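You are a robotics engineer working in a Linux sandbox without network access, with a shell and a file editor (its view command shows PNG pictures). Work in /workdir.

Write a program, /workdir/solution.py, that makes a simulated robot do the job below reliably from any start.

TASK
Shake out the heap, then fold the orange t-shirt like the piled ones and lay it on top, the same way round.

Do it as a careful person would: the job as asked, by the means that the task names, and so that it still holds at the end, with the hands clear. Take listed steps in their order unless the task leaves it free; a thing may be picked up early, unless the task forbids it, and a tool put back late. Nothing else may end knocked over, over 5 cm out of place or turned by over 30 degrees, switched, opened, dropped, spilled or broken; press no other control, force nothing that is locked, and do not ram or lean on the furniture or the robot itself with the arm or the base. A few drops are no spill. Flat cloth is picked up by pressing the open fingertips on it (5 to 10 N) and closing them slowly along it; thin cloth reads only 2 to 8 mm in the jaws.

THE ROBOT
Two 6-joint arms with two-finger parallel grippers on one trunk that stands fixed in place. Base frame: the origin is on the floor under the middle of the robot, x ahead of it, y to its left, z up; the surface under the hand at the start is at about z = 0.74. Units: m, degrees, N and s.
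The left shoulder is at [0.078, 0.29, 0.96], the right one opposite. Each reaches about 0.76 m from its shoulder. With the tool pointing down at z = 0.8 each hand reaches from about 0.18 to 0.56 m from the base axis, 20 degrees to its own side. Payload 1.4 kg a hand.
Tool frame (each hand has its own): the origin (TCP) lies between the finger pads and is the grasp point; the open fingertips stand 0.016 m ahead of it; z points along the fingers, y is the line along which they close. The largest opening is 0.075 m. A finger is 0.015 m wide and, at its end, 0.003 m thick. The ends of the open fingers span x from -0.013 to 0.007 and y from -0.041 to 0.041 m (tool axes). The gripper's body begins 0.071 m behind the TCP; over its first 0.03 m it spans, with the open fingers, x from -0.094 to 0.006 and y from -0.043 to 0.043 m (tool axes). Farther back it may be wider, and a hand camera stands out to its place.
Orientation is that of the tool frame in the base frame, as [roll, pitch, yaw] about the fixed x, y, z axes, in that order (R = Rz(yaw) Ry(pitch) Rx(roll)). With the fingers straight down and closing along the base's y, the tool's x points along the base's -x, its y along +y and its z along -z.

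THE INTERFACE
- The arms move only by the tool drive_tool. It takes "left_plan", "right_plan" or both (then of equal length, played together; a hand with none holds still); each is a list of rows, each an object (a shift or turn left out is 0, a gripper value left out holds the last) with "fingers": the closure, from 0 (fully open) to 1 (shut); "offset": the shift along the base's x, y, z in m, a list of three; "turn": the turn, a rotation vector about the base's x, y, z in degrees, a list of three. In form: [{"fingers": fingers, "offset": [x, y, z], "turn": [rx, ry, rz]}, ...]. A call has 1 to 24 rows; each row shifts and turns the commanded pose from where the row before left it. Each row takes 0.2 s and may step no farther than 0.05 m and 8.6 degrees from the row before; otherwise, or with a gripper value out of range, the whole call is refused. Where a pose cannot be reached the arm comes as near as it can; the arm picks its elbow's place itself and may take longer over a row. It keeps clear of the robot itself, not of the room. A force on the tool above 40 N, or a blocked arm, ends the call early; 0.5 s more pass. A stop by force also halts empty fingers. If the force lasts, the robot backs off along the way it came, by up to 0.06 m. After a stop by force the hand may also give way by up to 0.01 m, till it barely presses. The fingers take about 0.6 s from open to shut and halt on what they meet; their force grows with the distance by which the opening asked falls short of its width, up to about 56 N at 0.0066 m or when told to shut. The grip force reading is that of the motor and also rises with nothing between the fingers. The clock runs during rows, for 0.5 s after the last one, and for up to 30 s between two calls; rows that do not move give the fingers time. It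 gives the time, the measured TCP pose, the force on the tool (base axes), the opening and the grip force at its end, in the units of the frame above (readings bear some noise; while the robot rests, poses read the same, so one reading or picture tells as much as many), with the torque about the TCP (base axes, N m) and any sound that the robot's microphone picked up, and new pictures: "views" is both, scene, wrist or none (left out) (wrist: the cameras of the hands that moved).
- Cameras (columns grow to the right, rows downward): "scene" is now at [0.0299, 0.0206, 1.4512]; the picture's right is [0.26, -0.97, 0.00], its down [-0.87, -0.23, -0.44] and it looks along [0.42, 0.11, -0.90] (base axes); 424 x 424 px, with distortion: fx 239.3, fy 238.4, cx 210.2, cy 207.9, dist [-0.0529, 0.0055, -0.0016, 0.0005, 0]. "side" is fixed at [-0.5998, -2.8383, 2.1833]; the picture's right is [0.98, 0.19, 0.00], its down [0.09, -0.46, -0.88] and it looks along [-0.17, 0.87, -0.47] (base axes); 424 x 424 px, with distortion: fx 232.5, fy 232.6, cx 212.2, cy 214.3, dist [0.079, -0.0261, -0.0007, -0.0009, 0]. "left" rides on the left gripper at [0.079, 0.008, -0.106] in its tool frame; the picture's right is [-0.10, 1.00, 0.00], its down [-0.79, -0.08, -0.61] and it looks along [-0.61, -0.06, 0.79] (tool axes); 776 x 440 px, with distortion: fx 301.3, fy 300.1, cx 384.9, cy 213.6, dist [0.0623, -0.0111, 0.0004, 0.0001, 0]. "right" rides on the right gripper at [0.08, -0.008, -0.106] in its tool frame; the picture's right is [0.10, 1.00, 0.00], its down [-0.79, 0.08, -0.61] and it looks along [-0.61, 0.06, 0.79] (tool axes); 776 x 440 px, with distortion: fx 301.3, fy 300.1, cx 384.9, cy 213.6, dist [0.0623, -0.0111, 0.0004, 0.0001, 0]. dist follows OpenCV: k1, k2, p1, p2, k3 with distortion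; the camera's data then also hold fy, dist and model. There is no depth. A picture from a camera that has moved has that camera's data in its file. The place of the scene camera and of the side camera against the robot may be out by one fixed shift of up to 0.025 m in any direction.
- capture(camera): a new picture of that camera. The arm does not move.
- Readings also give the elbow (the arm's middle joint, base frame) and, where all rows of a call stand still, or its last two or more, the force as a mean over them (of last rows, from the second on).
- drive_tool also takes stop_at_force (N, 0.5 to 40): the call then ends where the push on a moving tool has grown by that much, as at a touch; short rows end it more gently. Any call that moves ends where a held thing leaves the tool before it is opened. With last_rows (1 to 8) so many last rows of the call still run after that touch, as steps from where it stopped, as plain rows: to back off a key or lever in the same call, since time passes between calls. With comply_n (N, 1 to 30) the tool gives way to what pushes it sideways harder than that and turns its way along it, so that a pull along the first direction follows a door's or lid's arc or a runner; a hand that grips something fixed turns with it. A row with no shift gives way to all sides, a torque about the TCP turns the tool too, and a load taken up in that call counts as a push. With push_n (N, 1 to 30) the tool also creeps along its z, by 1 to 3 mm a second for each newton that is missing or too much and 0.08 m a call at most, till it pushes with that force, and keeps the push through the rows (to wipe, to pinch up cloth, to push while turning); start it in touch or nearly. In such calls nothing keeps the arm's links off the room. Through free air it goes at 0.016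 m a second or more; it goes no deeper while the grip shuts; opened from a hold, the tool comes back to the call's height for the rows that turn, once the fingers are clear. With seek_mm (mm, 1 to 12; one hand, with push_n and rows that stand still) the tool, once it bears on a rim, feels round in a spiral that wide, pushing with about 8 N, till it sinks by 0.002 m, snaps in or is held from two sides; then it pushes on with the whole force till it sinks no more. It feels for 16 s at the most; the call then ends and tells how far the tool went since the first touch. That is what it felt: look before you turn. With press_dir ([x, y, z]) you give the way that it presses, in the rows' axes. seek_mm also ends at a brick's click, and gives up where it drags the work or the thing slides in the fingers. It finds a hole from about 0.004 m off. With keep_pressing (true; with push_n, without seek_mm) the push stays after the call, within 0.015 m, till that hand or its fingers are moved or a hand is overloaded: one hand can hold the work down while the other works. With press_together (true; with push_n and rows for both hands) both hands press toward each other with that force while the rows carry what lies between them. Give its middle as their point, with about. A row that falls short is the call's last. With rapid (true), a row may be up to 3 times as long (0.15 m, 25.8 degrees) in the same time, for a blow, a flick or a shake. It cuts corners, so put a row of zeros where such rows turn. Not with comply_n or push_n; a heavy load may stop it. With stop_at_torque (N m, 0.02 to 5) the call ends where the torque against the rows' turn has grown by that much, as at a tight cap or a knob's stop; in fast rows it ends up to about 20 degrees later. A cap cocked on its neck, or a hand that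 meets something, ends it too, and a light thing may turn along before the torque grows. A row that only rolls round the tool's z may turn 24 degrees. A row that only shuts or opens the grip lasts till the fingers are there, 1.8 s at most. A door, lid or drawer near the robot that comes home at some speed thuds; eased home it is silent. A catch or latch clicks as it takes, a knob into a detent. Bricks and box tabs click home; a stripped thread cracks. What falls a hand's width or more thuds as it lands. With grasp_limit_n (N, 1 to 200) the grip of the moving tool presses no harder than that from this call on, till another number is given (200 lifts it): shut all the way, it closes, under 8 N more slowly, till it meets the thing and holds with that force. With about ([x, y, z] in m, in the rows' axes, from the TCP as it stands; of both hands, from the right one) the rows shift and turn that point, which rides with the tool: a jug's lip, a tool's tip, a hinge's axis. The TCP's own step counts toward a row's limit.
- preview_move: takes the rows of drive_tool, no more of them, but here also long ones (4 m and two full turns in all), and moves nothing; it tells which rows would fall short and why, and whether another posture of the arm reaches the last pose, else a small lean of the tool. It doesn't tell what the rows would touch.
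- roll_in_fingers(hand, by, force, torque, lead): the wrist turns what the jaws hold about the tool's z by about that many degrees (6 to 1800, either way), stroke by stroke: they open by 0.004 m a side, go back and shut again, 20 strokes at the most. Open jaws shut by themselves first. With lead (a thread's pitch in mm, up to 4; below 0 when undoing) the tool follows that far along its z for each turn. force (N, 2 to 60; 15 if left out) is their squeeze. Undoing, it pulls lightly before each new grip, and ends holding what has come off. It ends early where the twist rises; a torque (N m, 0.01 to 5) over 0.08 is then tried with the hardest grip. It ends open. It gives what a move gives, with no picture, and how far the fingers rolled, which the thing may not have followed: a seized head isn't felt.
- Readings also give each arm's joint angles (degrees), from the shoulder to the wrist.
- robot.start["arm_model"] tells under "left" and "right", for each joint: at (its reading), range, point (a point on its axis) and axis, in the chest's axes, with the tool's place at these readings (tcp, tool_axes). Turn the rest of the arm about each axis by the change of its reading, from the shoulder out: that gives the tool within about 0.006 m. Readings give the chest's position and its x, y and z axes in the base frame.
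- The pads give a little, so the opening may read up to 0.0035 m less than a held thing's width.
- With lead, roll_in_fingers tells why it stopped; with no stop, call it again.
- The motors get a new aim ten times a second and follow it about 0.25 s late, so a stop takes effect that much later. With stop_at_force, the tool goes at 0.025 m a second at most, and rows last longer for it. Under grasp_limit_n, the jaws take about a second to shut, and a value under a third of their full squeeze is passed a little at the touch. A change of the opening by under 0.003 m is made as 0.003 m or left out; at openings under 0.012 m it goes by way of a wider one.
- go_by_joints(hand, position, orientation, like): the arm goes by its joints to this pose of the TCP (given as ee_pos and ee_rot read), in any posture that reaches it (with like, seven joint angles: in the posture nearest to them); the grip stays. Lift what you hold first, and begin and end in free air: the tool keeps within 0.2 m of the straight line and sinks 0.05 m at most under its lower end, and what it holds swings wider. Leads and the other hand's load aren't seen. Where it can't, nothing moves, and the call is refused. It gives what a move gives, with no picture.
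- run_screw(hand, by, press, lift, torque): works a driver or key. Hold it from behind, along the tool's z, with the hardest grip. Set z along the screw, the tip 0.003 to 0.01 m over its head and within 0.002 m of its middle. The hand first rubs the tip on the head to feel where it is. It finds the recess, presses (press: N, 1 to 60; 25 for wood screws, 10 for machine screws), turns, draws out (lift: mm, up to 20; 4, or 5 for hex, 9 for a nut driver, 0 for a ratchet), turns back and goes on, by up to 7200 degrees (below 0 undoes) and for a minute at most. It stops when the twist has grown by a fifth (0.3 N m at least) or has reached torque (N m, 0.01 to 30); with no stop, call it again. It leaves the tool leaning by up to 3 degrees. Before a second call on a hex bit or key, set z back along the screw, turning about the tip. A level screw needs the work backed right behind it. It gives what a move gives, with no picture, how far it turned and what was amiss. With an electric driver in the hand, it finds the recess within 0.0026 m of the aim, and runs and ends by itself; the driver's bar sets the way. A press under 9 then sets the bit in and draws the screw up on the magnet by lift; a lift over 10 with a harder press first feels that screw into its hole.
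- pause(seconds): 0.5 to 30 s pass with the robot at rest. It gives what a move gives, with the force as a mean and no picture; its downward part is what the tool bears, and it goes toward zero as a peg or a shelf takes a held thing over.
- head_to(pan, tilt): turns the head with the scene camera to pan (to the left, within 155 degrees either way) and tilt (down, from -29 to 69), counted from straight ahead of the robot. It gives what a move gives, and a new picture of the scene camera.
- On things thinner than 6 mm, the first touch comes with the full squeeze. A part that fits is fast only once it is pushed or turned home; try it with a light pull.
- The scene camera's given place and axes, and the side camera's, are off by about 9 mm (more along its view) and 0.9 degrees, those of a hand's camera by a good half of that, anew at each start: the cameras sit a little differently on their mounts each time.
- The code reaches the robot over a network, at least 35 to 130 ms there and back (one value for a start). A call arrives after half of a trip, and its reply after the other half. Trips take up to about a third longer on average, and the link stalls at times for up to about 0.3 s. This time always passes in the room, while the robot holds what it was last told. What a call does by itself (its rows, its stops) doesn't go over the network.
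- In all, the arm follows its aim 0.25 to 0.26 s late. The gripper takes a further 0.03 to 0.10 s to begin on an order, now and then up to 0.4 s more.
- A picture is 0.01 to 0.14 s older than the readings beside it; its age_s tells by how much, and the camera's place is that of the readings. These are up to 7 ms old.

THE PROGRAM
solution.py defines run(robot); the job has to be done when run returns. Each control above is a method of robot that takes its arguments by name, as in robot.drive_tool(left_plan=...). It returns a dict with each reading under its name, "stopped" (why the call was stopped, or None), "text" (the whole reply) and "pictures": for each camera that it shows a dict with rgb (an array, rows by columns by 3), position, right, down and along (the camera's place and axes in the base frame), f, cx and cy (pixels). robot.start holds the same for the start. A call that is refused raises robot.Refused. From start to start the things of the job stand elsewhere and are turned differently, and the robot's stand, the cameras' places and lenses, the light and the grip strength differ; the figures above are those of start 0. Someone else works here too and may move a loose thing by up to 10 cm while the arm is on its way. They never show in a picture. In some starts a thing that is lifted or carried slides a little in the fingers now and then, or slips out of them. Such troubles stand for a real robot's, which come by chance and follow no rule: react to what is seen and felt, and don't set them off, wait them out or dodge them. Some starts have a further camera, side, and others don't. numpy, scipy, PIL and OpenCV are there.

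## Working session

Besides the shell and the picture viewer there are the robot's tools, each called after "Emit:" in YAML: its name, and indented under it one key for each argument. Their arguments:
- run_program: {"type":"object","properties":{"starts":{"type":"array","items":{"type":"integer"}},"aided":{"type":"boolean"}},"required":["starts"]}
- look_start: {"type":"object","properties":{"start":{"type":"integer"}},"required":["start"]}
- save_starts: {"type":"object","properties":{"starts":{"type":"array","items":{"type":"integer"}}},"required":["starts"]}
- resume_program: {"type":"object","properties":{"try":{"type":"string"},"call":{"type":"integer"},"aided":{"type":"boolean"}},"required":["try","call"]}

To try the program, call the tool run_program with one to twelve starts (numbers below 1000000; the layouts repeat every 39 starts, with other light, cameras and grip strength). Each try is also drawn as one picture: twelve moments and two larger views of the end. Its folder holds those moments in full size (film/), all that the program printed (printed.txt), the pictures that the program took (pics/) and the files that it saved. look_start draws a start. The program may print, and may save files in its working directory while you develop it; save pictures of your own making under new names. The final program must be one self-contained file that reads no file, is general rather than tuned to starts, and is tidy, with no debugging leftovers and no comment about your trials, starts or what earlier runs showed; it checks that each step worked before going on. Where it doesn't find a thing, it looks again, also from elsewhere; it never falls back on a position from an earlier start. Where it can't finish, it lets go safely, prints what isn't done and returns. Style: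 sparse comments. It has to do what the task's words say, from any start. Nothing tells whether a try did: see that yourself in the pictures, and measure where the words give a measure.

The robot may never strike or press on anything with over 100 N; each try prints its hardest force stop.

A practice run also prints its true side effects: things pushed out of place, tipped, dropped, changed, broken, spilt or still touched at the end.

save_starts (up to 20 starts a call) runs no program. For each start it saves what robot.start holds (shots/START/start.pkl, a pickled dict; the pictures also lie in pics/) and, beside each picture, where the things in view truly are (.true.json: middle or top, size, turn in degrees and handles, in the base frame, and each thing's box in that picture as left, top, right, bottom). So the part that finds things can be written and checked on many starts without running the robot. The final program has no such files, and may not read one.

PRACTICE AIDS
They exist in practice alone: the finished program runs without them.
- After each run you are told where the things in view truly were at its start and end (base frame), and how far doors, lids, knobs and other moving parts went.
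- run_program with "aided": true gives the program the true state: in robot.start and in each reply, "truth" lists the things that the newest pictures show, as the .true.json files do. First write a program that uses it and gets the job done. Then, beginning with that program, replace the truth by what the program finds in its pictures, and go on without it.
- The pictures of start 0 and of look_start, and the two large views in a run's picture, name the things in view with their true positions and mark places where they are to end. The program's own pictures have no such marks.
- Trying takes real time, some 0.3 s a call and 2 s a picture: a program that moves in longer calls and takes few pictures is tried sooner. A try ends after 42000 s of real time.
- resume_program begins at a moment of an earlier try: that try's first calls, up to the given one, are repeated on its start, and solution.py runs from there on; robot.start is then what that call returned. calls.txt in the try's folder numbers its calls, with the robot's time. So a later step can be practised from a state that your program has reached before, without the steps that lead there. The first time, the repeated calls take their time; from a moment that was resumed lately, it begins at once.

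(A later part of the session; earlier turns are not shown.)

View /workdir/m.png

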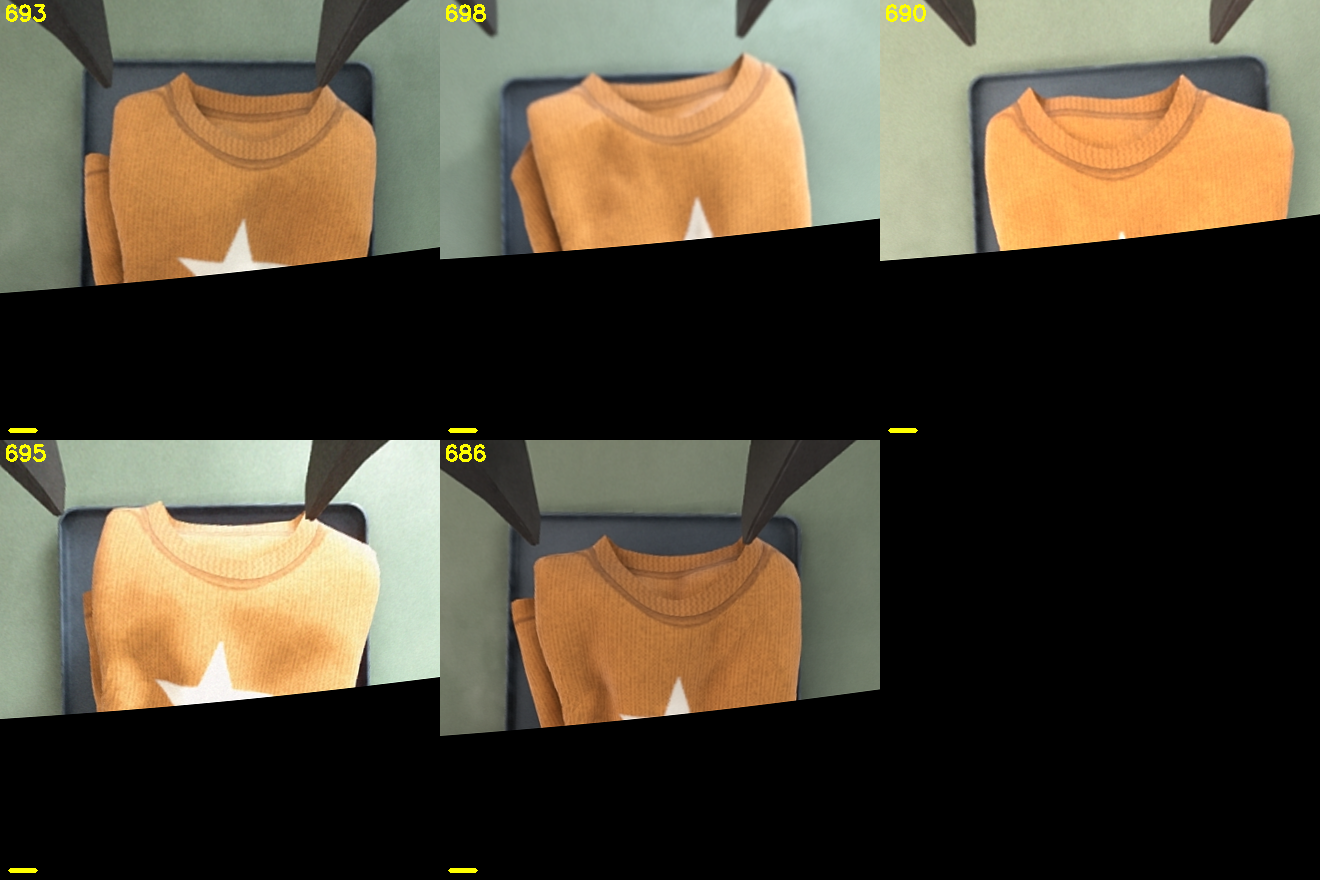

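```bash
cd /workdir; cmp solution.py dev/final_094.py && echo same; wc solution.py; ls; ls -d runs/* 2>/dev/null | tail -8; grep -n "def fold_hem" -A75 solution.py
```

```text
same
 1370  8904 71680 solution.py
__pycache__
dev
m.png
m1.png
pics
runs
shots
solution.py
start0
top.png
runs/094_start696
runs/094_start697
runs/094_start698
runs/095_start693
runs/096_start698
runs/097_start690
runs/098_start695
runs/099_start686
1223:    def fold_hem(self):
1224-        """Clasps the hem from both sides and carries it over on to the shoulders."""
1225-        arms, (strip, length, _) = self.arms, self.shirt.box(self.angle)
1226-        along = min(self.shirt.reach(strip, across, 1) for across in (-.04, .04)) - .018
1227-        right, left = (self.shirt.edge(strip, along - .005, side) for side in (-1, 1))
1228-        grip, half = strip.moved(along, (left + right) / 2), (left - right) / 2 + .012
1229-        wish = flanking(grip, FLOOR, half)
1230-        start = self.straddle(wish, HEM_OPENING, jaws(shifted(parted(wish, .025 - half), UP * .005), .02))
1231-        under = arms.wedge(shifted(parted(start, .04 - half), UP * .003), HEM_OPENING)
1232-        arms.gather(under, parted(under, -.02), HEM_OPENING)
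1233-        if not all(arms.holding(.0012)):
1234-            raise Missed('the fingers got no hold of the hem')
1235-        start = self.aims(flanking(grip, FLOOR + .02, .018))
1236-        over, laid = (self.aims(flanking(strip.moved(.046 - length, .004), FLOOR + height, half, 15, 50, 112))
1237-                      for height, half in ((.065, .018), (.04, .043)))
1238-        arms.carry(start, *map(arms.arrange, arch(start, over, .068)), speed=.12)
1239-        arms.carry(laid, speed=.04)
1240-        arms.unclasp(-strip.axes[0] * .035 + UP * .004)
1241-        self.angle = strip.angle
1242-
1243-    def stack(self):
1244-        """Lifts the folded shirt by its fold and lays it on the pile."""
1245-        packet, length, _ = self.shirt.box(self.angle)
1246-        right, left = (self.shirt.edge(packet, length - .03, side) for side in (-1, 1))
1247-        grip, half = packet.moved(0, (left + right) / 2 + self.off_middle), max((left - right) / 2 - .027, .045)
1248-        right, left = (self.shirt.reach(grip, side * half, 1) for side in (-1, 1))
1249-        grip = grip.moved((left + right) / 2, 0, np.degrees((right - left) / 2 / half)).moved(.01)
1250-        pitch = np.interp(span('right', grip(0, -half)), (.51, .56), (-15, -9))
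1251-        start = self.straddle(astride(grip, FLOOR, half, pitch), FOLD_OPENING, level=True)
1252-        self.arms.gather(start, shifted(start, -grip.axes[0] * .037), FOLD_OPENING)
1253-        left, right = self.arms.holding(.0052 - .001 * self.misses)
1254-        if not (left and right):
1255-            self.off_middle += .004 * (left - right)
1256-            raise Missed('the fingers got no hold of the fold')
1257-        half, high = half + .004, PILE_TOP + 2 * length + .005
1258-        self.swing(*(astride(grip.moved(along), z, half, pitch) for along, z, pitch in (
1259-            (-.045, FLOOR + .025, -10), (-.06, FLOOR + .08, -10), (-.105, FLOOR + .15, 0), (-.105, high, 10))),
1260-            speed=.12, views='scene')
1261-        self.track_pile()
1262-        self.drape(grip.moved(-.105), half, length, high)
1263-
1264-    def drape(self, start, half, length, high):
1265-        """Sets the hanging collar down on the pile and draws the fold back, so that the front comes up."""
1266-        middle, skew = self.pile.moved(0, self.off_middle - .008), -.004
1267-        over, end = within_reach(middle.moved(.074), half), middle.moved(.044 - length)
1268-        # Far out the left hand lies nearly level, and needs more room above the pile.
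1269-        low = PILE_TOP + np.interp(span('left', end(0, half)), (.64, .72), (.028, .04))
1270-
1271-        def holding(share, z):
1272-            frame = over.toward(end, share)
1273-            along_cloth = share * frame.axes[0] - (1 - share) * UP
1274-            return shifted(astride(frame, z, half, 62 - 10 * share),
1275-                           {hand: along_cloth * skew * SIDE[hand] for hand in HANDS})
1276-
1277-        ways = [astride(start.toward(over, share), high, half, 10 + 52 * share) for share in (.25, .5, .75)]
1278-        for tries_left in (2, 1, 0):
1279-            down = [holding(0, high - .045), holding(.5, PILE_TOP + length - .006), holding(1, low)]
1280-            self.swing(*ways, holding(0, high), speed=.13)
1281-            self.swing(*down, speed=.08)
1282-            ahead, aside, turned = self.landing(*self.peek())
1283-            # One hand held back against the other turns the shirt, and also moves it to the side.
1284-            more = np.clip(skew + .045 * turned, -.014, .014) - skew
1285-            shift = np.clip(.45 * more - aside, -.015, .015)
1286-            better = within_reach(over.moved(np.clip(-ahead, 0, .02), shift), half)
1287-            gain = over.local(better(0, 0))[0]
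1288-            if gain < .008 and max(abs(aside), abs(aside + .07 * turned)) < .013 or not tries_left:
1289-                break
1290-            ways, over, end, skew = down[1::-1], better, end.moved(gain, shift), skew + more
1291-        end = end.moved(np.clip(-ahead, -.025, .01))
1292-        self.swing(holding(1, low), speed=.04)
1293-        self.arms.play([shifted(self.arms.aim, UP * rise) for rise in (0, .005, .01)], openings=[.03])
1294-        self.arms.let_go()
1295-
1296-    def pat(self):
1297-        """Pats the shirt on the pile smooth, toward its fold."""
1298-        self.stroke(PATS, vec(0, 0))
```

```bash
cd /workdir; ls dev; ls runs/094_start693 runs/093_start* | head -80; cat dev/mk.sh
```

```text
ac.py
an.py
bk.sh
ck.py
cl.py
co.py
col.py
cr.py
cs.py
dbg.py
dr.py
dry.py
dry2.py
dry3.py
dry4.py
e1.py
e10.py
e11.py
e12.py
e13.py
e2.py
e3.py
e4.py
e5.py
e6.py
e7.py
e8.py
e9.py
ee.py
en.py
ep.py
ev.py
fd.py
fin.py
final_094.py
fitc.py
fitc2.py
fitk.py
fl.py
fo.py
fr.py
fs.py
fs1.py
fs2.py
fs3.py
fs4.py
fw.py
ga.py
gg.py
gp.py
gq.py
grips.npy
gv.py
hb.py
hc.py
hc2.py
hg.py
hm.py
js.py
kin.py
l1.py
la.py
lastn.py
ld.py
le.py
le2.py
le3.py
lib0.py
lib1.py
lib2.py
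ln.py
ln2.py
lw.py
lw2.py
ly.py
mk.sh
mkh.sh
mkt.py
mont.py
mp.py
oc.py
ov.py
p1_base.py
p2_035.py
p2_040.py
p2_042.py
p2_047.py
p2_048.py
p2_049.py
p2_050.py
p2_051.py
p2_052.py
p2_054.py
p2_058.py
p2_059.py
p2_060.py
p2_061.py
p2_062.py
p2_063.py
p2_064.py
p2_065.py
p2_066.py
p2_068.py
p2_069.py
p2_070.py
p2_arm.py
p2_old.py
p3_035.py
p3_040.py
p3_047.py
p3_048.py
p3_049.py
p3_050.py
p3_051.py
p3_052.py
p3_054.py
p3_058.py
p3_059.py
p3_060.py
p3_061.py
p3_062.py
p3_063.py
p3_064.py
p3_065.py
p3_066.py
p3_068.py
p3_069.py
p3_070.py
p3_old.py
p3_see.py
p4_023.py
p4_035.py
p4_038.py
p4_040.py
p4_042.py
p4_043.py
p4_044.py
p4_047.py
p4_048.py
p4_049.py
p4_050.py
p4_051.py
p4_052.py
p4_054.py
p4_058.py
p4_059.py
p4_060.py
p4_061.py
p4_062.py
p4_063.py
p4_064.py
p4_065.py
p4_066.py
p4_068.py
p4_069.py
p4_070.py
p4_071.py
p4_072.py
p4_076.py
p4_093.py
p4_hang.py
p4_job.py
p4_old.py
pk.sh
pk10.py
pk11.py
pk12.py
pk13.py
pk14.py
pk15.py
pk16.py
pk2.py
pk3.py
pk4.py
pk5.py
pk6.py
pk7.py
pk8.py
pk9.py
pkl.py
pl.py
pp.py
probe.py
ps.py
reach.py
reach2.py
reach3.py
rf.py
rg.py
rg2.py
rg3.py
rg4.py
rg5.py
rs.py
sc.py
sd.py
seq.py
sm.py
sp.py
sq.py
sq2.py
st.py
sub.py
sv.py
sw.py
sz.py
t1.py
t2.py
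t3.py
t4.py
t477.py
t497.py
t5.py
t_reshake.py
t_smooth.py
t_stroke.py
t_top.py
top5.py
tops.py
tpl.py
tv.py
two.py
v.py
vis.py
wd.py
wfit.py
wp.py
wv.py
x.py
x_037.py
x_wide.py
runs/093_start675:
al01.jpg
al02.jpg
al03.jpg
al04.jpg
al05.jpg
al06.jpg
al07.jpg
al08.jpg
al09.jpg
al10.jpg
al11.jpg
al12.jpg
al13.jpg
al14.jpg
al15.jpg
al16.jpg
al17.jpg
al18.jpg
al19.jpg
al20.jpg
al21.jpg
al22.jpg
al23.jpg
al24.jpg
al25.jpg
al26.jpg
al27.jpg
al28.jpg
calls.txt
cam.pkl
film
film.png
log.txt
ov065.jpg
ov066.jpg
ov077.jpg
pics
printed.txt
see002.npz
see003.npz
see006.npz
see013.npz
see027.npz
see042.npz
see049.npz
see056.npz
see070.npz
see081.npz
see096.npz
see118.npz
see131.npz
solution.py
state.pkl

runs/093_start676:
al01.jpg
al02.jpg
al03.jpg
al04.jpg
al05.jpg
al06.jpg
al07.jpg
al08.jpg
al09.jpg
al10.jpg
al11.jpg
al12.jpg
al13.jpg
al14.jpg
al15.jpg
al16.jpg
al17.jpg
al18.jpg
al19.jpg
al20.jpg
calls.txt
cam.pkl
film
film.png
#!/bin/bash
cd /workdir; cat dev/p1_base.py dev/p2_arm.py dev/p3_see.py dev/p4_job.py > solution.py
[ "$1" = final ] || cat dev/dbg.py $@ >> solution.py
python3 -m py_compile solution.py && wc -l solution.py
```

```bash
cd /workdir; sed -n 880,1222p solution.py
```

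```text
    def view(self, reading):
        view = View(reading['pictures']['scene'], self.cast)
        view.position, view.axes = view.position + self.camera_shift, view.axes @ self.camera_turn
        return view

    def bare_view(self):
        """The head's latest view, without the arms."""
        view = self.view(self.arms.reading)
        for hand in HANDS:
            view.hide(Posture(hand, *self.arms.pose(hand)).balls)
        return view

    def see(self, scene):
        """Finds the shirt and the pile, and returns whether both show."""
        self.scene, self.shirt, pile = scene, Shirt(scene), find_pile(scene)
        if self.state >= PACKET and scene.cover(ORANGE, PILE_TOP + .016)[drawn(FOLDED, self.pile)].mean() > 0:
            self.state = PILED
            return True
        if pile is None or self.shirt.area < .01:
            return False
        self.pile = self.arms.pile = pile
        state = self.shirt.state(self.angle)
        # What looks more folded than one step can have made it is a heap.
        self.state = state if state <= max(self.state, FACE_UP) + 1 else HEAP
        return True

    def look(self):
        self.arms.park()
        for gaze in GAZES:
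            reading = (self.robot.capture(camera='scene') if gaze == self.gaze
                       else self.robot.head_to(pan=gaze[0], tilt=gaze[1]))
            self.gaze, self.cast = gaze, colour_cast(reading['pictures']['scene'])
            if self.see(self.view(reading)):
                return
        raise Failed('the shirt and the pile are not both in sight')

    def calibrate(self):
        """Sets the head's camera right by what the hands' cameras see from close by."""
        arms, scene, shirt = self.arms, self.scene, self.shirt.spread()
        left = ((shirt(-.02, 0, .79), facing(shirt.angle, -10)) if shirt
                else (GRID[self.shirt.mask].mean(0) + UP * .84, facing(0, -10)))
        arms.travel(arms.arrange({'left': left, 'right': (self.pile(0, 0, .83), facing(self.pile.angle, -10))}),
                    rest=1, views='wrist')
        self.cameras = {hand: HandCamera(*arms.sight(hand)) for hand in HANDS}
        views = [(self.cameras[hand].view(*arms.sight(hand)), arms.pose(hand)[0], vec(.004, .004, .004, 3, 3, 3))
                 for hand in HANDS]
        shift = offset_between(scene.cover(ORANGE, TABLE + .005), views[0][0].cover(ORANGE, TABLE + .005))
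        rough = scene.moved(np.r_[shift, 0, 0, 0], scene.position)
        self.see(rough)
        things = [(ORANGE, FLAT_EDGES, self.shirt.spread()), (TEAL, PILE_EDGES, self.pile)]
        cameras, _ = adjust([(rough, rough.position, vec(.02, .02, .02, .7, .7, .7))] + views,
                            [thing for thing in things if thing[2]], (.025, .02, .012, .008, .006))
        self.camera_shift = cameras[0].position - scene.position
        self.camera_turn = scene.axes.T @ cameras[0].axes
        arms.go(arms.arrange(shifted(arms.aim, UP * .07)))

    def standing(self, hand):
        """The true pose of the pressing fingertips, going by the cloth's edges in the hand's picture."""
        picture, tip, attitude, opening = self.arms.sight(hand)
        view = self.cameras[hand].view(picture, tip, attitude, opening)
        true, agreement = self.shirt.align(view, jaws({hand: (tip, attitude)}, -opening)[hand][0])
        rotation = true.axes @ view.axes.T
        seen = true.position + rotation @ (tip - view.position)
        sure = agreement >= .8 and np.linalg.norm(seen - tip) <= .032
        if self.state == PACKET:
            ray = (tip - view.position) / np.linalg.norm(tip - view.position)
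            if ray[2] > -.6:  # a grazing view of a thick edge tells no distance
                level = ray * (1, 1, 0) / np.linalg.norm(ray[:2])
                seen -= level * (level @ (seen - tip))
            sure &= np.linalg.norm((seen - tip)[:2]) < .015
        return (seen, rotation @ attitude) if sure else (vec(*(tip - self.bias[hand])[:2], seen[2]), attitude)

    def overhang(self, back, side, goal):
        """How far the crease lies outside its place, at the hem (left hand) and at the shoulder (right hand)."""
        crease, excess = crease_of(self.shirt.follow(self.bare_view(), back, side, goal), side), {}
        along, across, _ = crease.local(GRID[self.view(self.arms.reading).cover(ORANGE, TABLE + .012) > 0]).T
        for hand, first, last in (('left', .19, .27), ('right', -.035, .02)):
            offsets = side * across[(first < along) & (along < last) & (np.abs(across) < .045)]
            excess[hand] = np.sort(offsets)[-6] if len(offsets) > 6 else 0.
        return excess

    def track_pile(self):
        """Follows the pile if the head's latest view, in which an arm may hide a part of it, shows it elsewhere."""
        view = self.view(self.arms.reading)
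        pile, top = find_pile(view), biggest(view.cover(TEAL, PILE_TOP - .01) > 0)
        if pile and overlap(top, drawn(FOLDED, pile)) > overlap(top, drawn(FOLDED, self.pile)) + .05:
            self.pile = self.arms.pile = pile

    def landing(self, view, grip):
        """How far the held shirt lies ahead of its place on the pile and to the left, and its turn (radians)."""
        star = find_star(view, self.pile, (PILE_TOP + .022 + grip[2]) / 2)
        ahead, aside = (0, 0) if star is None else star - STAR_ON_PILE
        ahead = .5 * ahead + .63 * (fold_edge(view, self.pile, grip) - FOLD_ON_PILE)
        if (view.cover(TEAL, PILE_TOP)[drawn(YOKE, self.pile)] > 0).sum() > 10:
            ahead = min(ahead, -.02)
        slope = shoulder_slope(view, self.pile, aside)
        return ahead, .65 * aside, 0 if slope is None else slope - SQUARE_SLOPE

    def peek(self):
        """Stands the right hand up on the fold that it holds, and returns its view and its place over the pile."""
        arms, held = self.arms, dict(self.arms.aim)
        upright = held['right'][0] + UP * .005, facing(self.pile.angle - 90, -32, 10)
        arms.carry(*arms.chain({**held, 'right': upright}), rest=1, views='wrist')
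        view, tip = self.cameras['right'].view(*arms.sight('right')), arms.pose('right')[0]
        arms.carry(held)
        things = [(TEAL, NEAR_EDGES, self.pile), (SLATE, TRAY_EDGES, self.pile)]
        true = adjust([(view, tip, vec(.006, .006, .003, 3, 3, 3))], things, (.03, .02, .012, .008, .006), 0)[0][0]
        return true, self.pile.local(true.position + true.axes @ view.axes.T @ (tip - view.position))

    def on_pile(self):
        """The places in the pile's frame that the shirt on it covers."""
        low, high = (self.scene.cover(ORANGE, PILE_TOP + rise) > 0 for rise in (.008, .02))
        return self.pile.local(GRID[island(low & high)])[:, :2]

    def offset(self):
        """How far the shirt on the pile lies from its middle."""
        cells = self.on_pile()
        return np.percentile(cells, [1, 99], 0).mean(0) if len(cells) else vec(0, 0)

    def tray_rim(self):
        """How far to the left the pile's tray goes where the shirt is folded."""
        x, y, _ = np.linspace(self.pile(-TRAY[0], TRAY[1]), self.pile(*TRAY)).T
        return (y - .6 * np.abs(x - x.clip(.34, .43))).max()

    def berth(self):
        """Where the star of the open shirt can lie clear of the tray."""
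        y = max(self.tray_rim() + .235, .095)
        return Frame(np.interp(y, (.1, .15), (.4, .418)), y, 5)

    # -- handling

    def aims(self, wish):
        return self.arms.arrange(shifted(wish, self.bias))

    def carry(self, *wishes, **options):
        self.arms.carry(*map(self.aims, wishes), **options)

    def swing(self, *wishes, **options):
        """Carries with as little turning of the wrists as the wishes allow."""
        self.arms.carry(*self.arms.chain(*(shifted(wish, self.bias) for wish in wishes)), **options)

    def set_down(self, poses, opening, force, dips=None):
        """Presses the open fingertips on the table at these places, and returns the poses that it took.

        The jaws are brought to these slopes (degrees along the tool's y) if any are given.
        """
        arms, places = self.arms, {hand: tip for hand, (tip, _) in poses.items()}
        clear = UP * (.025 + 1.5 * self.shirt.rise)
        arms.travel(arms.arrange(shifted(parted(poses, .025), UP * .11)))
        ways, self.bias = [shifted(poses, clear + UP * .005)], dict.fromkeys(HANDS, np.zeros(3))
        for tries in range(3):
            arms.go(*ways, openings=[opening])
            arms.press(poses, force, views='wrist' if tries else 'both')
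            if not tries and self.shirt.changed(self.bare_view()) > .06:
                raise Missed('the shirt does not lie where it was seen')
            better, right = {}, True
            for hand, pose in poses.items():
                aim, attitude = sunk(hand, pose, arms.pose(hand)[0][2] - .001)
                tip, true = self.standing(hand)
                self.bias[hand] = arms.pose(hand)[0] - tip
                miss = (places[hand] - tip)[:2]
                slope = np.cross(UP, true[:, 1]) * (np.degrees(true[2, 1]) - dips[hand] if dips else 0)
                right &= np.linalg.norm(miss) < .005 and np.linalg.norm(slope) < 2
                better[hand] = aim + vec(*miss, 0), turn(slope) @ attitude
            if right or tries == 2:
                return poses
            poses, ways = better, [shifted(arms.aim, clear), shifted(better, clear - UP * .007)]

    def take(self, wish):
        """Pinches up the shirt at its edge with both hands, the outer fingers lower, and returns their poses."""
        poses = self.arms.arrange(wish, shifted(wish, UP * .04), level=True)
        middle, dip = GRID[self.shirt.mask].mean(0), 1.5 + self.misses
        dips = {hand: dip * np.sign((middle - tip)[:2] @ attitude[:2, 1]) for hand, (tip, attitude) in poses.items()}
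        self.set_down({hand: (tip, attitude @ turn([dips[hand] * attitude[2, 2], 0, 0]))
                       for hand, (tip, attitude) in poses.items()}, PINCH_OPENING, 6 + self.misses, dips)
        self.arms.pinch(PINCH_OPENING)
        if not all(self.arms.holding(.0009)):
            raise Missed('the fingers got no hold of the shirt')
        return poses

    def straddle(self, wish, opening, *others, level=False):
        """Sets the lower fingertips of tilted jaws on the table at the wished places; the others are reached too."""
        fitted = self.arms.arrange(jaws(wish, opening), jaws(shifted(wish, UP * .04), opening), *others, level=level)
        poses = jaws({hand: (wish[hand][0], fitted[hand][1]) for hand in HANDS}, opening)
        return self.arms.grounded(self.set_down(poses, opening, 3), opening)

    def slide(self, starts, ends):
        """Presses the fingertips on the cloth at the starts, and slides it to the ends."""
        arms = self.arms
        first, last = (arms.arrange({hand: (tip + UP * .003, reaching(hand, tip, 0)) for hand, tip in tips.items()})
                       for tips in (starts, ends))
        arms.travel(arms.arrange(shifted(first, UP * .1)))
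        arms.go(shifted(first, UP * .03), openings=[.015])
        arms.press(first, 3)
        arms.go({hand: pressing(hand, vec(*tip[:2], arms.pose(hand)[0][2]), attitude, 3)
                 for hand, (tip, attitude) in last.items()}, speed=.025, stop_at_force=25)
        arms.go(*(shifted({hand: arms.pose(hand) for hand in HANDS}, UP * rise) for rise in (.015, .1)), speed=.1)

    def stroke(self, spots, way):
        """Presses lightly on the shirt on the pile at each of these spots, and goes on from there along the way."""
        arms, way = self.arms, way @ self.pile.axes[:2]
        wishes = [{'right': (self.pile(*spot, PILE_TOP + .007), facing(self.pile.angle, -10))} for spot in spots]
        arms.travel(arms.arrange(shifted(wishes[0], UP * .11)))
        for wish in wishes:
            down = arms.arrange(wish, shifted(wish, way + UP * .06), level=True)
            arms.go(shifted(down, UP * .06), openings=[.056])
            arms.go(down, shifted(down, way), speed=.025, rest=1, stop_at_force=20)
            arms.go(shifted(down, way + UP * .06), speed=.08)
        arms.go(arms.arrange(shifted(wishes[-1], way + UP * .11)))

    def put_down(self):
        """Lowers whatever the hands still hold on to the free table, and lets go."""
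        arms = self.arms
        arms.ease()
        if any(arms.holding()):
            middle = np.mean([tip for tip, _ in arms.aim.values()], 0)
            stops = [vec(*middle[:2], min(FLOOR + .05, middle[2]))]
            if middle[2] > .95 or middle[1] < self.tray_rim() + .08:
                berth, high = self.berth(), max(middle[2], 1.05)
                stops = [vec(*middle[:2], high), berth(-.07, 0, high), berth(.14, 0, FLOOR + .05)]
            arms.go(*arms.chain(*(shifted(arms.aim, stop - middle) for stop in stops)), speed=.1)
        arms.let_go()

    # -- the steps

    def shake_out(self):
        """Lifts the shirt by its hem corners, or a heap by two corners of its outline, and shakes it out."""
        self.draw_out()
        shirt = self.shirt.spread()
        if shirt:
            grip, half = shirt.moved(HEM + .009), HALF_WIDTH - .011
            held, lifted = self.take(by_corners(grip, 0, half, 0, 0, 0)), grip.moved(.1)
        else:
            grip, half = self.shirt.corners((50, 50, 130, 90)[self.misses])
            tips = {hand: grip(0, side * half, FLOOR) for hand, side in SIDE.items()}
            held, lifted = self.take({h: (tip, reaching(h, tip, 0)) for h, tip in tips.items()}), self.berth()
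        half += .006
        self.shake_and_lay(half, shifted(held, UP * .05 + grip.axes[0] * .01),
                           by_corners(grip.toward(lifted, .6), .15, half, 10, .3),
                           by_corners(lifted, .26, half, 30, .6))

    def draw_out(self):
        """Draws the shirt away from the trunk if the hands have no room at its near edge."""
        shirt, middle = self.shirt.spread(), GRID[self.shirt.mask].mean(0)
        if shirt and min(shirt(HEM, across)[0] for across in (-.125, .125)) < (.25 if self.misses else .27):
            start, half = shirt.moved(.06), .1
            goal = Frame(.51, (shirt.y + self.berth().y) / 2, shirt.angle / 3).moved(.06)
        elif not shirt and middle[0] < .32:
            (start, half), goal = self.shirt.corners(50), self.berth().moved(.1)
        else:
            return
        self.slide(*({hand: frame(0, SIDE[hand] * half, FLOOR) for hand in HANDS} for frame in (start, goal)))
        self.look()

    def shake_and_lay(self, half, *lift):
        """Lifts the held shirt, shakes it and lays it face down, the collar toward the robot."""
        arms, place, length = self.arms, self.berth().moved(-COLLAR), COLLAR - HEM - .009

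        def holding(along, height, pitch=45, spread=.8):
            return by_corners(place.moved(along), height, half, pitch, spread)

        self.carry(*lift, holding(.08, length + .05), speed=.2)
        high = self.aims(holding(.08, length + .08))
        low = shifted(high, -UP * .045)
        arms.play([high, low] * 3 + [low] * 2, rapid=True)
        self.carry(holding(-.03, length + .025), speed=.12)
        self.carry(*(holding(along, height, pitch, 1) for along, height, pitch in (
            (-.02, length - .015, 45), (.05, length - .08, 35), (length - .16, .15, 15), (length - .07, .07, 5),
            (length - .01, .014, 5))), speed=.15)
        arms.play([arms.aim] * 2, openings=[.03])
        combed = shifted(arms.aim, {hand: vec(.035, SIDE[hand] * .035, 0) @ place.axes for hand in HANDS})
        arms.go(*(arms.arrange(shifted(parted(combed, out), UP * up)) for out, up in ((0, 0), (.01, .03), (.02, .1))),
                speed=.1)

    def smooth(self):
        """Strokes both sleeves outward, clear of the tray."""
        back = self.shirt.face_down()
        goal = back.moved(-.04, max(self.tray_rim() + .233 - back(-.04, 0)[1], 0))
        self.slide({hand: back(*self.shirt.cuff(back, side) + (.003, -side * .022), FLOOR)
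                    for hand, side in SIDE.items()},
                   {hand: goal(0, side * .203, FLOOR) for hand, side in SIDE.items()})

    def stretch(self):
        """Strokes the shoulders toward the robot, to flatten the back and bring it where the hands can fold it."""
        back = self.shirt.face_down()
        starts = {hand: back(self.shirt.reach(back, side * .1, -1) + .022, side * .1, FLOOR)
                  for hand, side in SIDE.items()}
        way = np.clip(back.x - .4, .018, .07)
        self.slide(starts, {hand: tip + vec(-way, SIDE[hand] * .004, 0) @ back.axes for hand, tip in starts.items()})

    def fold_right(self):
        back, rim = self.shirt.face_down(), self.tray_rim()
        self.fold_side(back, -1, max(back.y - max(rim + .125, np.clip(rim + .19, .055, .07)), 0))

    def fold_left(self):
        back = self.shirt.half_folded(self.angle)
        # Where the right side has gone in too far at the hem, the left one goes in less.
        lack = np.clip(self.shirt.edge(back, .18, -1) + CREASE_AT_HEM[-1] + .002, 0, .01)
        back = back.moved(-.08, 0, np.degrees(lack / .26)).moved(.08)
        self.fold_side(back, 1, max(self.tray_rim() + .165 - back(-.08, 0)[1], 0))

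    def fold_side(self, back, side, shift):
        """Draws the shirt outward by shift at a hem corner and a sleeve, and lays that side over the back."""
        hem = self.shirt.reach(back, side * .11, 1) - .02
        widest = .2 if side < 0 else np.clip(.26 - back(-.06, 0)[1], .15, .2)
        spots = {'left': vec(hem, self.shirt.edge(back, hem, side) - side * INSET),
                 'right': self.shirt.shoulder(back, side, widest, INSET)}
        headings = {'left': back.angle, 'right': back.angle + (55 if side > 0 else -45)}
        held = self.take({hand: (back(*spot, FLOOR), reaching(hand, back(*spot), headings[hand]))
                          for hand, spot in spots.items()})
        goal = back.moved(0, side * shift)
        crease = crease_of(goal, side)
        places = {hand: crease.local(goal(*spot))[:2] * vec(1, side) for hand, spot in spots.items()}
        lengths = {hand: radius - .035 for hand, (_, radius) in places.items()}
        if side > 0:  # the cuff must come to lie inside the crease, wherever the sleeve is held
            lengths['right'] = max(lengths['right'] - .012, .057)
        laid = {'left': turn(crease.axes[0] * side * 45) @ held['left'][1],
                'right': turn(-goal.axes[1] * 20) @ facing(goal.angle - side * 55)}
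        over_tray = np.interp(goal(*spots['right'])[1] - self.tray_rim(), (-.04, -.01), (.06, 0))
        sleeve_lift = over_tray + (.04 if side * shift > .01 else 0)
        places['right'][1] -= over_tray / 3  # lifting the sleeve draws the shirt too

        def holding(out, up, share):
            poses = {}
            for hand, (along, radius) in places.items():
                radius = np.interp(out, (-1, 1), (lengths[hand], radius))
                height = .02 + max(up * radius, sleeve_lift if hand == 'right' and out >= 0 else 0)
                poses[hand] = (crease(along, side * out * radius, FLOOR + height),
                               turn(turn_between(held[hand][1], laid[hand]) * share) @ held[hand][1])
            return poses

        ways = [self.aims(wish) for wish in (shifted(held, UP * .012), *(holding(*stage) for stage in FOLD_STAGES))]
        self.arms.carry(*map(clear_of_trunk, self.arms.route(ways, .03)), speed=.1, views='scene')
        for _ in range(3):
            excess = self.overhang(back, side, goal)
            if max(excess.values()) < .004:
                break
            for hand in HANDS:
                lengths[hand] = min(lengths[hand] + np.clip(1.8 * excess[hand], -.008, .04), .135)
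            self.carry(holding(-1, 0, 1), speed=.05, views='scene')
        self.arms.let_go()
        self.angle = goal.angle
```

```bash
cd /workdir; sed -n 1296,1370p solution.py
```

```text
    def pat(self):
        """Pats the shirt on the pile smooth, toward its fold."""
        self.stroke(PATS, vec(0, 0))

    def centre(self):
        """Strokes the shirt toward the middle of the pile."""
        offset = self.offset()
        way = -offset * (1 + .021 / np.linalg.norm(offset))  # the arm and the cloth give before the shirt slides
        self.stroke([offset - way / 3], way)

    # -- the whole

    def attempt(self, step):
        """Takes the step, lets go safely if it fails, and looks at what has come of it."""
        try:
            step()
        except Missed:
            self.arms.ease()
            self.arms.let_go()
        except Failed:
            self.put_down()
        self.look()

    def following(self, step):
        """The step that the shirt needs next."""
        if self.state == FACE_DOWN:
            if step in (self.stretch, self.fold_right):
                return self.fold_right
            return self.stretch if step == self.smooth else self.smooth
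        return {ONE_SIDE_IN: self.fold_left, STRIP: self.fold_hem, PACKET: self.stack}.get(self.state, self.shake_out)

    def flaws(self):
        """What is amiss with the shirt on the pile."""
        scene, size = self.scene, FOLDED.max(0)
        bare = self.pile.local(GRID[scene.cover(TEAL, PILE_TOP) > 0])[:, :2]
        faults = {'the shirt sticks out beyond the pile': (np.abs(self.on_pile()) > size + .02).any(1).sum() > 10,
                  'the shirt does not cover the pile': (np.abs(bare) < size - .025).all(1).sum() > 10,
                  'the front of the shirt does not show on top': find_star(scene, self.pile) is None}
        return [fault for fault, found in faults.items() if found]

    def do(self):
        """Does the job and returns what is amiss."""
        self.look()
        self.calibrate()
        self.look()
        step = self.shake_out
        for _ in range(MOST_STEPS):
            self.attempt(step)
            if self.state == PILED:
                self.attempt(self.pat)
                for _ in range(3):
                    if .009 < np.abs(self.offset()).max() < .04:
                        self.attempt(self.centre)
                return self.flaws()
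            last, step = step, self.following(step)
            self.misses = self.misses + 1 if step == last else 0
            if self.misses > 3:
                break
        raise Failed(f"the step '{step.__name__.replace('_', ' ')}' does not work")

    def give_up(self):
        for step in (self.put_down, self.arms.park):
            with suppress(Failed, self.robot.Refused):
                step()


def run(robot):
    job = Job(robot)
    try:
        flaws = job.do()
    except (Failed, robot.Refused) as error:
        job.give_up()
        flaws = [f'the shirt is not folded and on the pile ({error})']
    for flaw in flaws:
        print('Not done:', flaw)
```

```bash
cd /workdir; for f in fin hm en top5 t_top; do echo "== $f"; cat dev/$f.py; done; ls runs/094_start693 runs/094_start693/pics | head -90; tail -20 runs/093_start675/log.txt
```

```text
== fin
# fin.py run starts... : end views of final-build runs
import sys,glob,json
exec(''.join(open('/workdir/dev/'+f).read() for f in ('p1_base.py','p2_arm.py','p3_see.py','p4_job.py')))
from PIL import Image
def load(f):
    p=json.load(open(f[:-4]+'.json')); p['rgb']=np.array(Image.open(f).convert('RGB')); return p
run=sys.argv[1]; tiles=[]
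for s in sys.argv[2:]:
    d=f'/workdir/runs/{run}_start{s}'
    fs=sorted(glob.glob(d+'/pics/*_scene.png'))
    last=load(fs[-1]); v=View(last); v.rgb=last['rgb'].astype(np.float32)
    pile=None
    for f in fs[1:-2][::-1]:
        p=load(f)
        if np.allclose(p['along'],last['along'],atol=.01):
            w=View(p,colour_cast(last)); q=find_pile(w)
            if q and overlap(biggest(w.cover(TEAL,PILE_TOP-.01)>0),drawn(FOLDED,q))>.88: pile=q; break
    if pile is None: pile=find_pile(View(load(fs[2])))
    w=View(last,colour_cast(last)); m=binary_fill_holes(island((w.cover(ORANGE,PILE_TOP+.006)>0)&(w.cover(ORANGE,PILE_TOP+.016)>0))); c=pile.local(GRID[m])[:,:2]*1e3
    lo,hi=np.percentile(c,[.2,99.8],axis=0); st=find_star(w,pile); rect=cv2.minAreaRect(c.astype(np.float32))
    print('%4s beyond near %3.0f far %3.0f right %3.0f left %3.0f | size %3.0f x %3.0f (176 x 158) fill %.2f turn %3.0f star %s'%(s,-87-lo[0],hi[0]-89,-79-lo[1],hi[1]-79,*(hi-lo),m.sum()*4/np.prod(hi-lo),(rect[2]+45)%90-45,None if st is None else (st*1e3).round()),open(d+'/printed.txt').read().replace('\n','; '))
    n=320; r=.13
    a,b=np.meshgrid(np.linspace(r,-r,n),np.linspace(r,-r,n),indexing='ij')
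    px=v.project(pile.world(np.dstack([a,b,0*a+.815]))).astype(np.float32)
    im=np.clip(cv2.remap(v.rgb,px,None,cv2.INTER_CUBIC),0,255).astype(np.uint8)
    cv2.polylines(im,[np.round((r-FOLDED[:,::-1])/(2*r)*(n-1)).astype(np.int32)],True,(0,255,255),1)
    t=im; cv2.putText(t,s,(4,20),0,.7,(255,255,0),2); tiles.append(t)
while len(tiles)%4: tiles.append(tiles[0]*0)
Image.fromarray(np.vstack([np.hstack(tiles[i:i+4]) for i in range(0,len(tiles),4)])).save('/workdir/m.png')
== hm
# hm.py dirs : the hem at release and after
import sys,re,numpy as np,ast
sys.path.insert(0,'/workdir/dev'); from sv import *
def g(T,k): return np.array(ast.literal_eval(re.search(k+r' (\[\[.*?\]\]|\[.*?\])',T).group(1)))
def pts(l): return np.array([m.split() for m in re.findall(r'\| [lr] \[([^\]]*)\]',l)],float)
print('run  strip | from the neck: hem held, hem after, hands | across held, after, hands | gaps | packet len')
for d in sys.argv[1:]:
    L=open(d+'/log.txt').read().split('\n')
    try:
        i=[i for i,l in enumerate(L) if 'fold_hem>carry' in l][-1]
        j=[k for k in range(i) if ' box ' in L[k]][-1]; m=re.search(r'box \((\S+) (\S+) (\S+)\) (\S+) x',L[j]); f=Frame(*map(float,m.groups()[:3]))
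        k=[k for k in range(i,len(L)) if ' box ' in L[k]][0]; n=f.local(g(L[k-1],'neck')); n[2]=0
        a=(f.local(g(L[i+1],'own')[:2])-n)*1e3; b=(f.local(g(L[k-1],'own')[:2])-n)*1e3; h=(f.local(pts(L[i]))-n)[::-1]*1e3
        r=lambda v:'%4d%4d'%tuple(v)
        print('%-7s'%d[5:].replace('_start','/'),m.group(4),'|',r(a[:,0]),',',r(b[:,0]),',',r(h[:,0]),'|',r(a[:,1]),',',r(b[:,1]),',',r(h[:,1]),'|',*[x[4:] for x in re.findall(r'g(0\.\d+)',L[i])[::-1]],'|',re.search(r'\) (\S+ x \S+)',L[k].split('box')[1]).group(1),'neck in %d'%(1e3*(Frame(*map(float,re.search(r'box \(([^)]*)\)',L[k]).group(1).split())).local(g(L[k-1],'neck'))[0]+float(re.search(r'\) (\S+) x',L[k].split('box')[1]).group(1))/2)))
    except Exception as x: pass
== en
# en.py dirs : packet on the table, end from above, end close-up (two runs a row)
import sys,subprocess,cv2,numpy as np
src=open('/workdir/dev/ga.py').read().replace("np.hstack(ims+[im,cu])","np.hstack([ims[3],im,cu])").replace("cv2.imwrite('/workdir/m.png',np.vstack(rows)[:,:,::-1])","sheet(rows,2)")
exec(src)
== top5
import sys,glob,json
exec(open('/workdir/dev/ov.py').read().split("def bare")[0])
T=[]
for d in sorted(glob.glob('/workdir/runs/09[5-9]_start*')):
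    tr=json.load(open(d+'/truth.json')); o=[t for t in tr if 'orange' in t['name']][0]; t=[t for t in tr if 'teal' in t['name']][0]
    p=Frame(*t['centre'][:2],t['yaw']+90); c=p.local(np.array(o['corners']))[:,:2]*1e3
    print(d[-3:],'corners',c.round().astype(int).tolist(),'neck',(p.local(np.array(o['neck']))[:2]*1e3).round(),'hem',(p.local(np.array(o['own_corners'][:2]))[:,:2]*1e3).round().tolist(),'pile half 89 x 81.5')
    q=load(sorted(glob.glob(d+'/pics/*_right.png'))[-1]); v=View(q); n=440; r=.13; print('   eye',(p.local(v.position)*1e3).round())
    a,b=np.meshgrid(np.linspace(r,-r,n),np.linspace(r,-r,n),indexing='ij')
    im=cv2.remap(q['rgb'],v.project(p.world(np.dstack([a,b,0*a+.818]))).astype(np.float32),None,cv2.INTER_CUBIC)
    cv2.putText(im,d[-3:],(4,20),0,.7,(255,255,0),2); cv2.line(im,(10,430),(10+int(.015/.26*n),430),(255,255,0),3); T.append(im)
T.append(T[0]*0)
Image.fromarray(np.vstack([np.hstack(T[:3]),np.hstack(T[3:])])).save('/workdir/m.png')
== t_top


def run(robot):
    import json, os
    job = Job(robot); arms = job.arms
    P = {686: (.300, -.250, 10), 690: (.390, -.317, 1), 693: (.285, -.333, 3), 695: (.355, -.397, 9), 698: (.398, -.169, 6), 697: (.326, -.345, 7)}
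    p = Frame(*P[int(os.getcwd().split('start')[-1].split('_')[0])])
    att = facing(p.angle, -30); tip = p(0, 0, 1.03) - att @ vec(.08, -.008, -.122)
    att = max((facing(p.angle, lean) for lean in (-12, 12)), key=lambda a: -(a @ vec(-.61, .06, .79))[2])
    tip = p(0, 0, 1.04) - att @ vec(.08, -.008, -.122)
    arms.travel(arms.arrange({'right': (tip, att)}), views='wrist', openings=[.075], rest=2)
    T = arms.reading['truth']; json.dump(T, open('truth.json', 'w'))
    for t in T:
        if 'orange' in t['name'] or 'teal' in t['name']: print({k: v for k, v in t.items() if k in ('name', 'size', 'yaw', 'top_z', 'centre', 'corners')})
runs/094_start693:
calls.txt
film
film.png
pics
printed.txt
solution.py

runs/094_start693/pics:
000_left.json
000_left.png
000_right.json
000_right.png
000_scene.json
000_scene.png
000_side.json
000_side.png
002_scene.json
002_scene.png
003_left.json
003_left.png
003_right.json
003_right.png
007_scene.json
007_scene.png
017_scene.json
017_scene.png
021_left.json
021_left.png
021_right.json
021_right.png
021_scene.json
021_scene.png
023_left.json
023_left.png
023_right.json
023_right.png
036_scene.json
036_scene.png
045_scene.json
045_scene.png
054_scene.json
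054_scene.png
058_left.json
058_left.png
058_right.json
058_right.png
058_scene.json
058_scene.png
060_left.json
060_left.png
060_right.json
060_right.png
063_left.json
063_left.png
063_right.json
063_right.png
066_scene.json
066_scene.png
067_scene.json
067_scene.png
072_scene.json
072_scene.png
075_left.json
075_left.png
075_right.json
075_right.png
075_scene.json
075_scene.png
077_scene.json
077_scene.png
082_scene.json
082_scene.png
085_left.json
085_left.png
085_right.json
085_right.png
085_scene.json
085_scene.png
087_left.json
087_left.png
087_right.json
087_right.png
099_scene.json
099_scene.png
102_left.json
102_left.png
102_right.json
102_right.png
102_scene.json
120 pat>stroke                   t=311/3032 | r [ 0.336 -0.169  0.877] e[2 1 6] F[-2 -1  1] g0.0559
121 pat>stroke                   t=315/3054 | r [ 0.337 -0.169  0.818] e[3 1 7] F[0 0 1] g0.0559
122 pat>stroke                   t=316/3067 | r [ 0.332 -0.171  0.867] e[-2 -1 -4] F[ 0  1 -2] g0.0559
123 pat>stroke                   t=317/3068 | r [ 0.317 -0.149  0.87 ] e[ 2 -1 -1] F[ 4  2 -1] g0.0559
124 pat>stroke                   t=321/3082 | r [ 0.318 -0.147  0.817] e[3 1 6] F[0 0 1] g0.0559
125 pat>stroke                   t=322/3093 | r [ 0.314 -0.149  0.869] e[-1 -1 -2] F[ 1 -1 -2] g0.0559
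126 pat>stroke                   t=323/3094 | r [ 0.307 -0.18   0.872] e[-1  3  1] F[4 2 0] g0.0559
127 pat>stroke                   t=326/3107 | r [ 0.311 -0.18   0.818] e[3 3 7] F[0 0 2] g0.0559
128 pat>stroke                   t=328/3118 | r [ 0.306 -0.182  0.87 ] e[-3  1 -1] F[ 0  2 -2] g0.0559
129 pat>stroke                   t=329/3119 | r [ 0.307 -0.182  0.919] e[-1  1 -2] F[ 0 -1 -2] g0.0559
130 look>park>travel             t=332/3120 | l [0.249 0.52  0.956] e[-1  0 -4] F[-1 -2 -2] g0.0296 | r [ 0.204 -0.578  0.986] e[4 2 6] F[-2  3 -1] g0.0559
131 look                         t=0/3121
      T c [0.359, -0.174, 0.818] top 0.842 open 0.3 neck [0.456, -0.191, 0.805] own [[0.412, -0.165, 0.812], [0.411, -0.2, 0.81], [0.393, -0.155, 0.831], [0.371, -0.168, 0.815]] pile None corners [[0.271, -0.226, 0.826], [0.439, -0.267, 0.803], [0.453, -0.106, 0.809], [0.293, -0.098, 0.82]]
    see: pile (0.359 -0.174 -10.4) state 6 area 0.0304
132 _run_code>closeup>travel     t=335/3124 | r [ 0.332 -0.17   0.927] e[ 3 -1  7] F[ 2 -1  2] g0.0747
      T c [0.359, -0.174, 0.818] top 0.842 open 0.3 neck [0.456, -0.191, 0.805] own [[0.412, -0.165, 0.812], [0.411, -0.2, 0.81], [0.393, -0.155, 0.831], [0.371, -0.168, 0.815]] pile (0.367 -0.178 -10.0) corners [[0.271, -0.226, 0.826], [0.439, -0.267, 0.803], [0.453, -0.106, 0.809], [0.293, -0.098, 0.82]]
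133 _run_code>closeup>travel     t=338/3127 | r [ 0.311 -0.267  0.893] e[0 0 3] F[ 4 -1  1] g0.0747
      T c [0.359, -0.174, 0.818] top 0.842 open 0.3 neck [0.456, -0.191, 0.805] own [[0.412, -0.165, 0.812], [0.411, -0.2, 0.81], [0.393, -0.155, 0.831], [0.371, -0.168, 0.815]] pile (0.367 -0.178 -10.0) corners [[0.271, -0.226, 0.826], [0.439, -0.267, 0.803], [0.453, -0.106, 0.809], [0.293, -0.098, 0.82]]
134 closeup>park>travel          t=342/3130 | l [0.249 0.52  0.957] e[-1  0 -3] F[-1 -1 -1] g0.0296 | r [ 0.201 -0.577  0.985] e[1 3 5] F[-2  4 -2] g0.0747
      T c [0.359, -0.174, 0.818] top 0.842 open 0.3 neck [0.456, -0.191, 0.805] own [[0.412, -0.165, 0.812], [0.411, -0.2, 0.81], [0.393, -0.155, 0.831], [0.371, -0.168, 0.815]] pile None corners [[0.271, -0.226, 0.826], [0.439, -0.267, 0.803], [0.453, -0.106, 0.809], [0.293, -0.098, 0.82]]
```

```bash
cd /workdir; grep -n "046 - length\|length, *\.0\|length, *-\.0" dev/p4_0*.py | head -40
```

```text
dev/p4_054.py:355:        over, laid = (self.aims(flanking(strip.moved(.046 - length), FLOOR + height, half, 15, 50, 112))
dev/p4_058.py:373:        over, laid = (self.aims(flanking(strip.moved(.046 - length), FLOOR + height, half, 15, 50, 112))
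dev/p4_059.py:385:        over, laid = (self.aims(flanking(strip.moved(.046 - length), FLOOR + height, half, 15, 50, 112))
dev/p4_059.py:414:        over, end, skew = within_reach(self.pile.moved(.065, -.003), half), self.pile.moved(.036 - length, -.003), 0
dev/p4_060.py:387:        over, laid = (self.aims(flanking(strip.moved(.046 - length), FLOOR + height, half, 15, 50, 112))
dev/p4_060.py:416:        over, end, skew = within_reach(self.pile.moved(.065, -.005), half), self.pile.moved(.036 - length, -.005), 0
dev/p4_061.py:391:        over, laid = (self.aims(flanking(strip.moved(.046 - length), FLOOR + height, half, 15, 50, 112))
dev/p4_061.py:421:        over, end, skew = within_reach(self.pile.moved(.065, -.005), half), self.pile.moved(.036 - length, -.005), 0
dev/p4_062.py:392:        over, laid = (self.aims(flanking(strip.moved(.046 - length), FLOOR + height, half, 15, 50, 112))
dev/p4_063.py:393:        over, laid = (self.aims(flanking(strip.moved(.046 - length), FLOOR + height, half, 15, 50, 112))
dev/p4_064.py:400:        over, laid = (self.aims(flanking(strip.moved(.046 - length), FLOOR + height, half, 15, 50, 112))
dev/p4_065.py:400:        over, laid = (self.aims(flanking(strip.moved(.046 - length), FLOOR + height, half, 15, 50, 112))
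dev/p4_066.py:403:        over, laid = (self.aims(flanking(strip.moved(.046 - length, .004), FLOOR + height, half, 15, 50, 112))
dev/p4_068.py:404:        over, laid = (self.aims(flanking(strip.moved(.046 - length, .004), FLOOR + height, half, 15, 50, 112))
dev/p4_069.py:405:        over, laid = (self.aims(flanking(strip.moved(.046 - length, .004), FLOOR + height, half, 15, 50, 112))
dev/p4_070.py:405:        over, laid = (self.aims(flanking(strip.moved(.046 - length, .004), FLOOR + height, half, 15, 50, 112))
dev/p4_071.py:406:        over, laid = (self.aims(flanking(strip.moved(.046 - length, .004), FLOOR + height, half, 15, 50, 112))
dev/p4_072.py:407:        over, laid = (self.aims(flanking(strip.moved(.046 - length, .004), FLOOR + height, half, 15, 50, 112))
dev/p4_076.py:429:        over, laid = (self.aims(flanking(strip.moved(.046 - length, .004), FLOOR + height, half, 15, 50, 112))
dev/p4_093.py:437:        over, laid = (self.aims(flanking(strip.moved(.046 - length, .004), FLOOR + height, half, 15, 50, 112))
```

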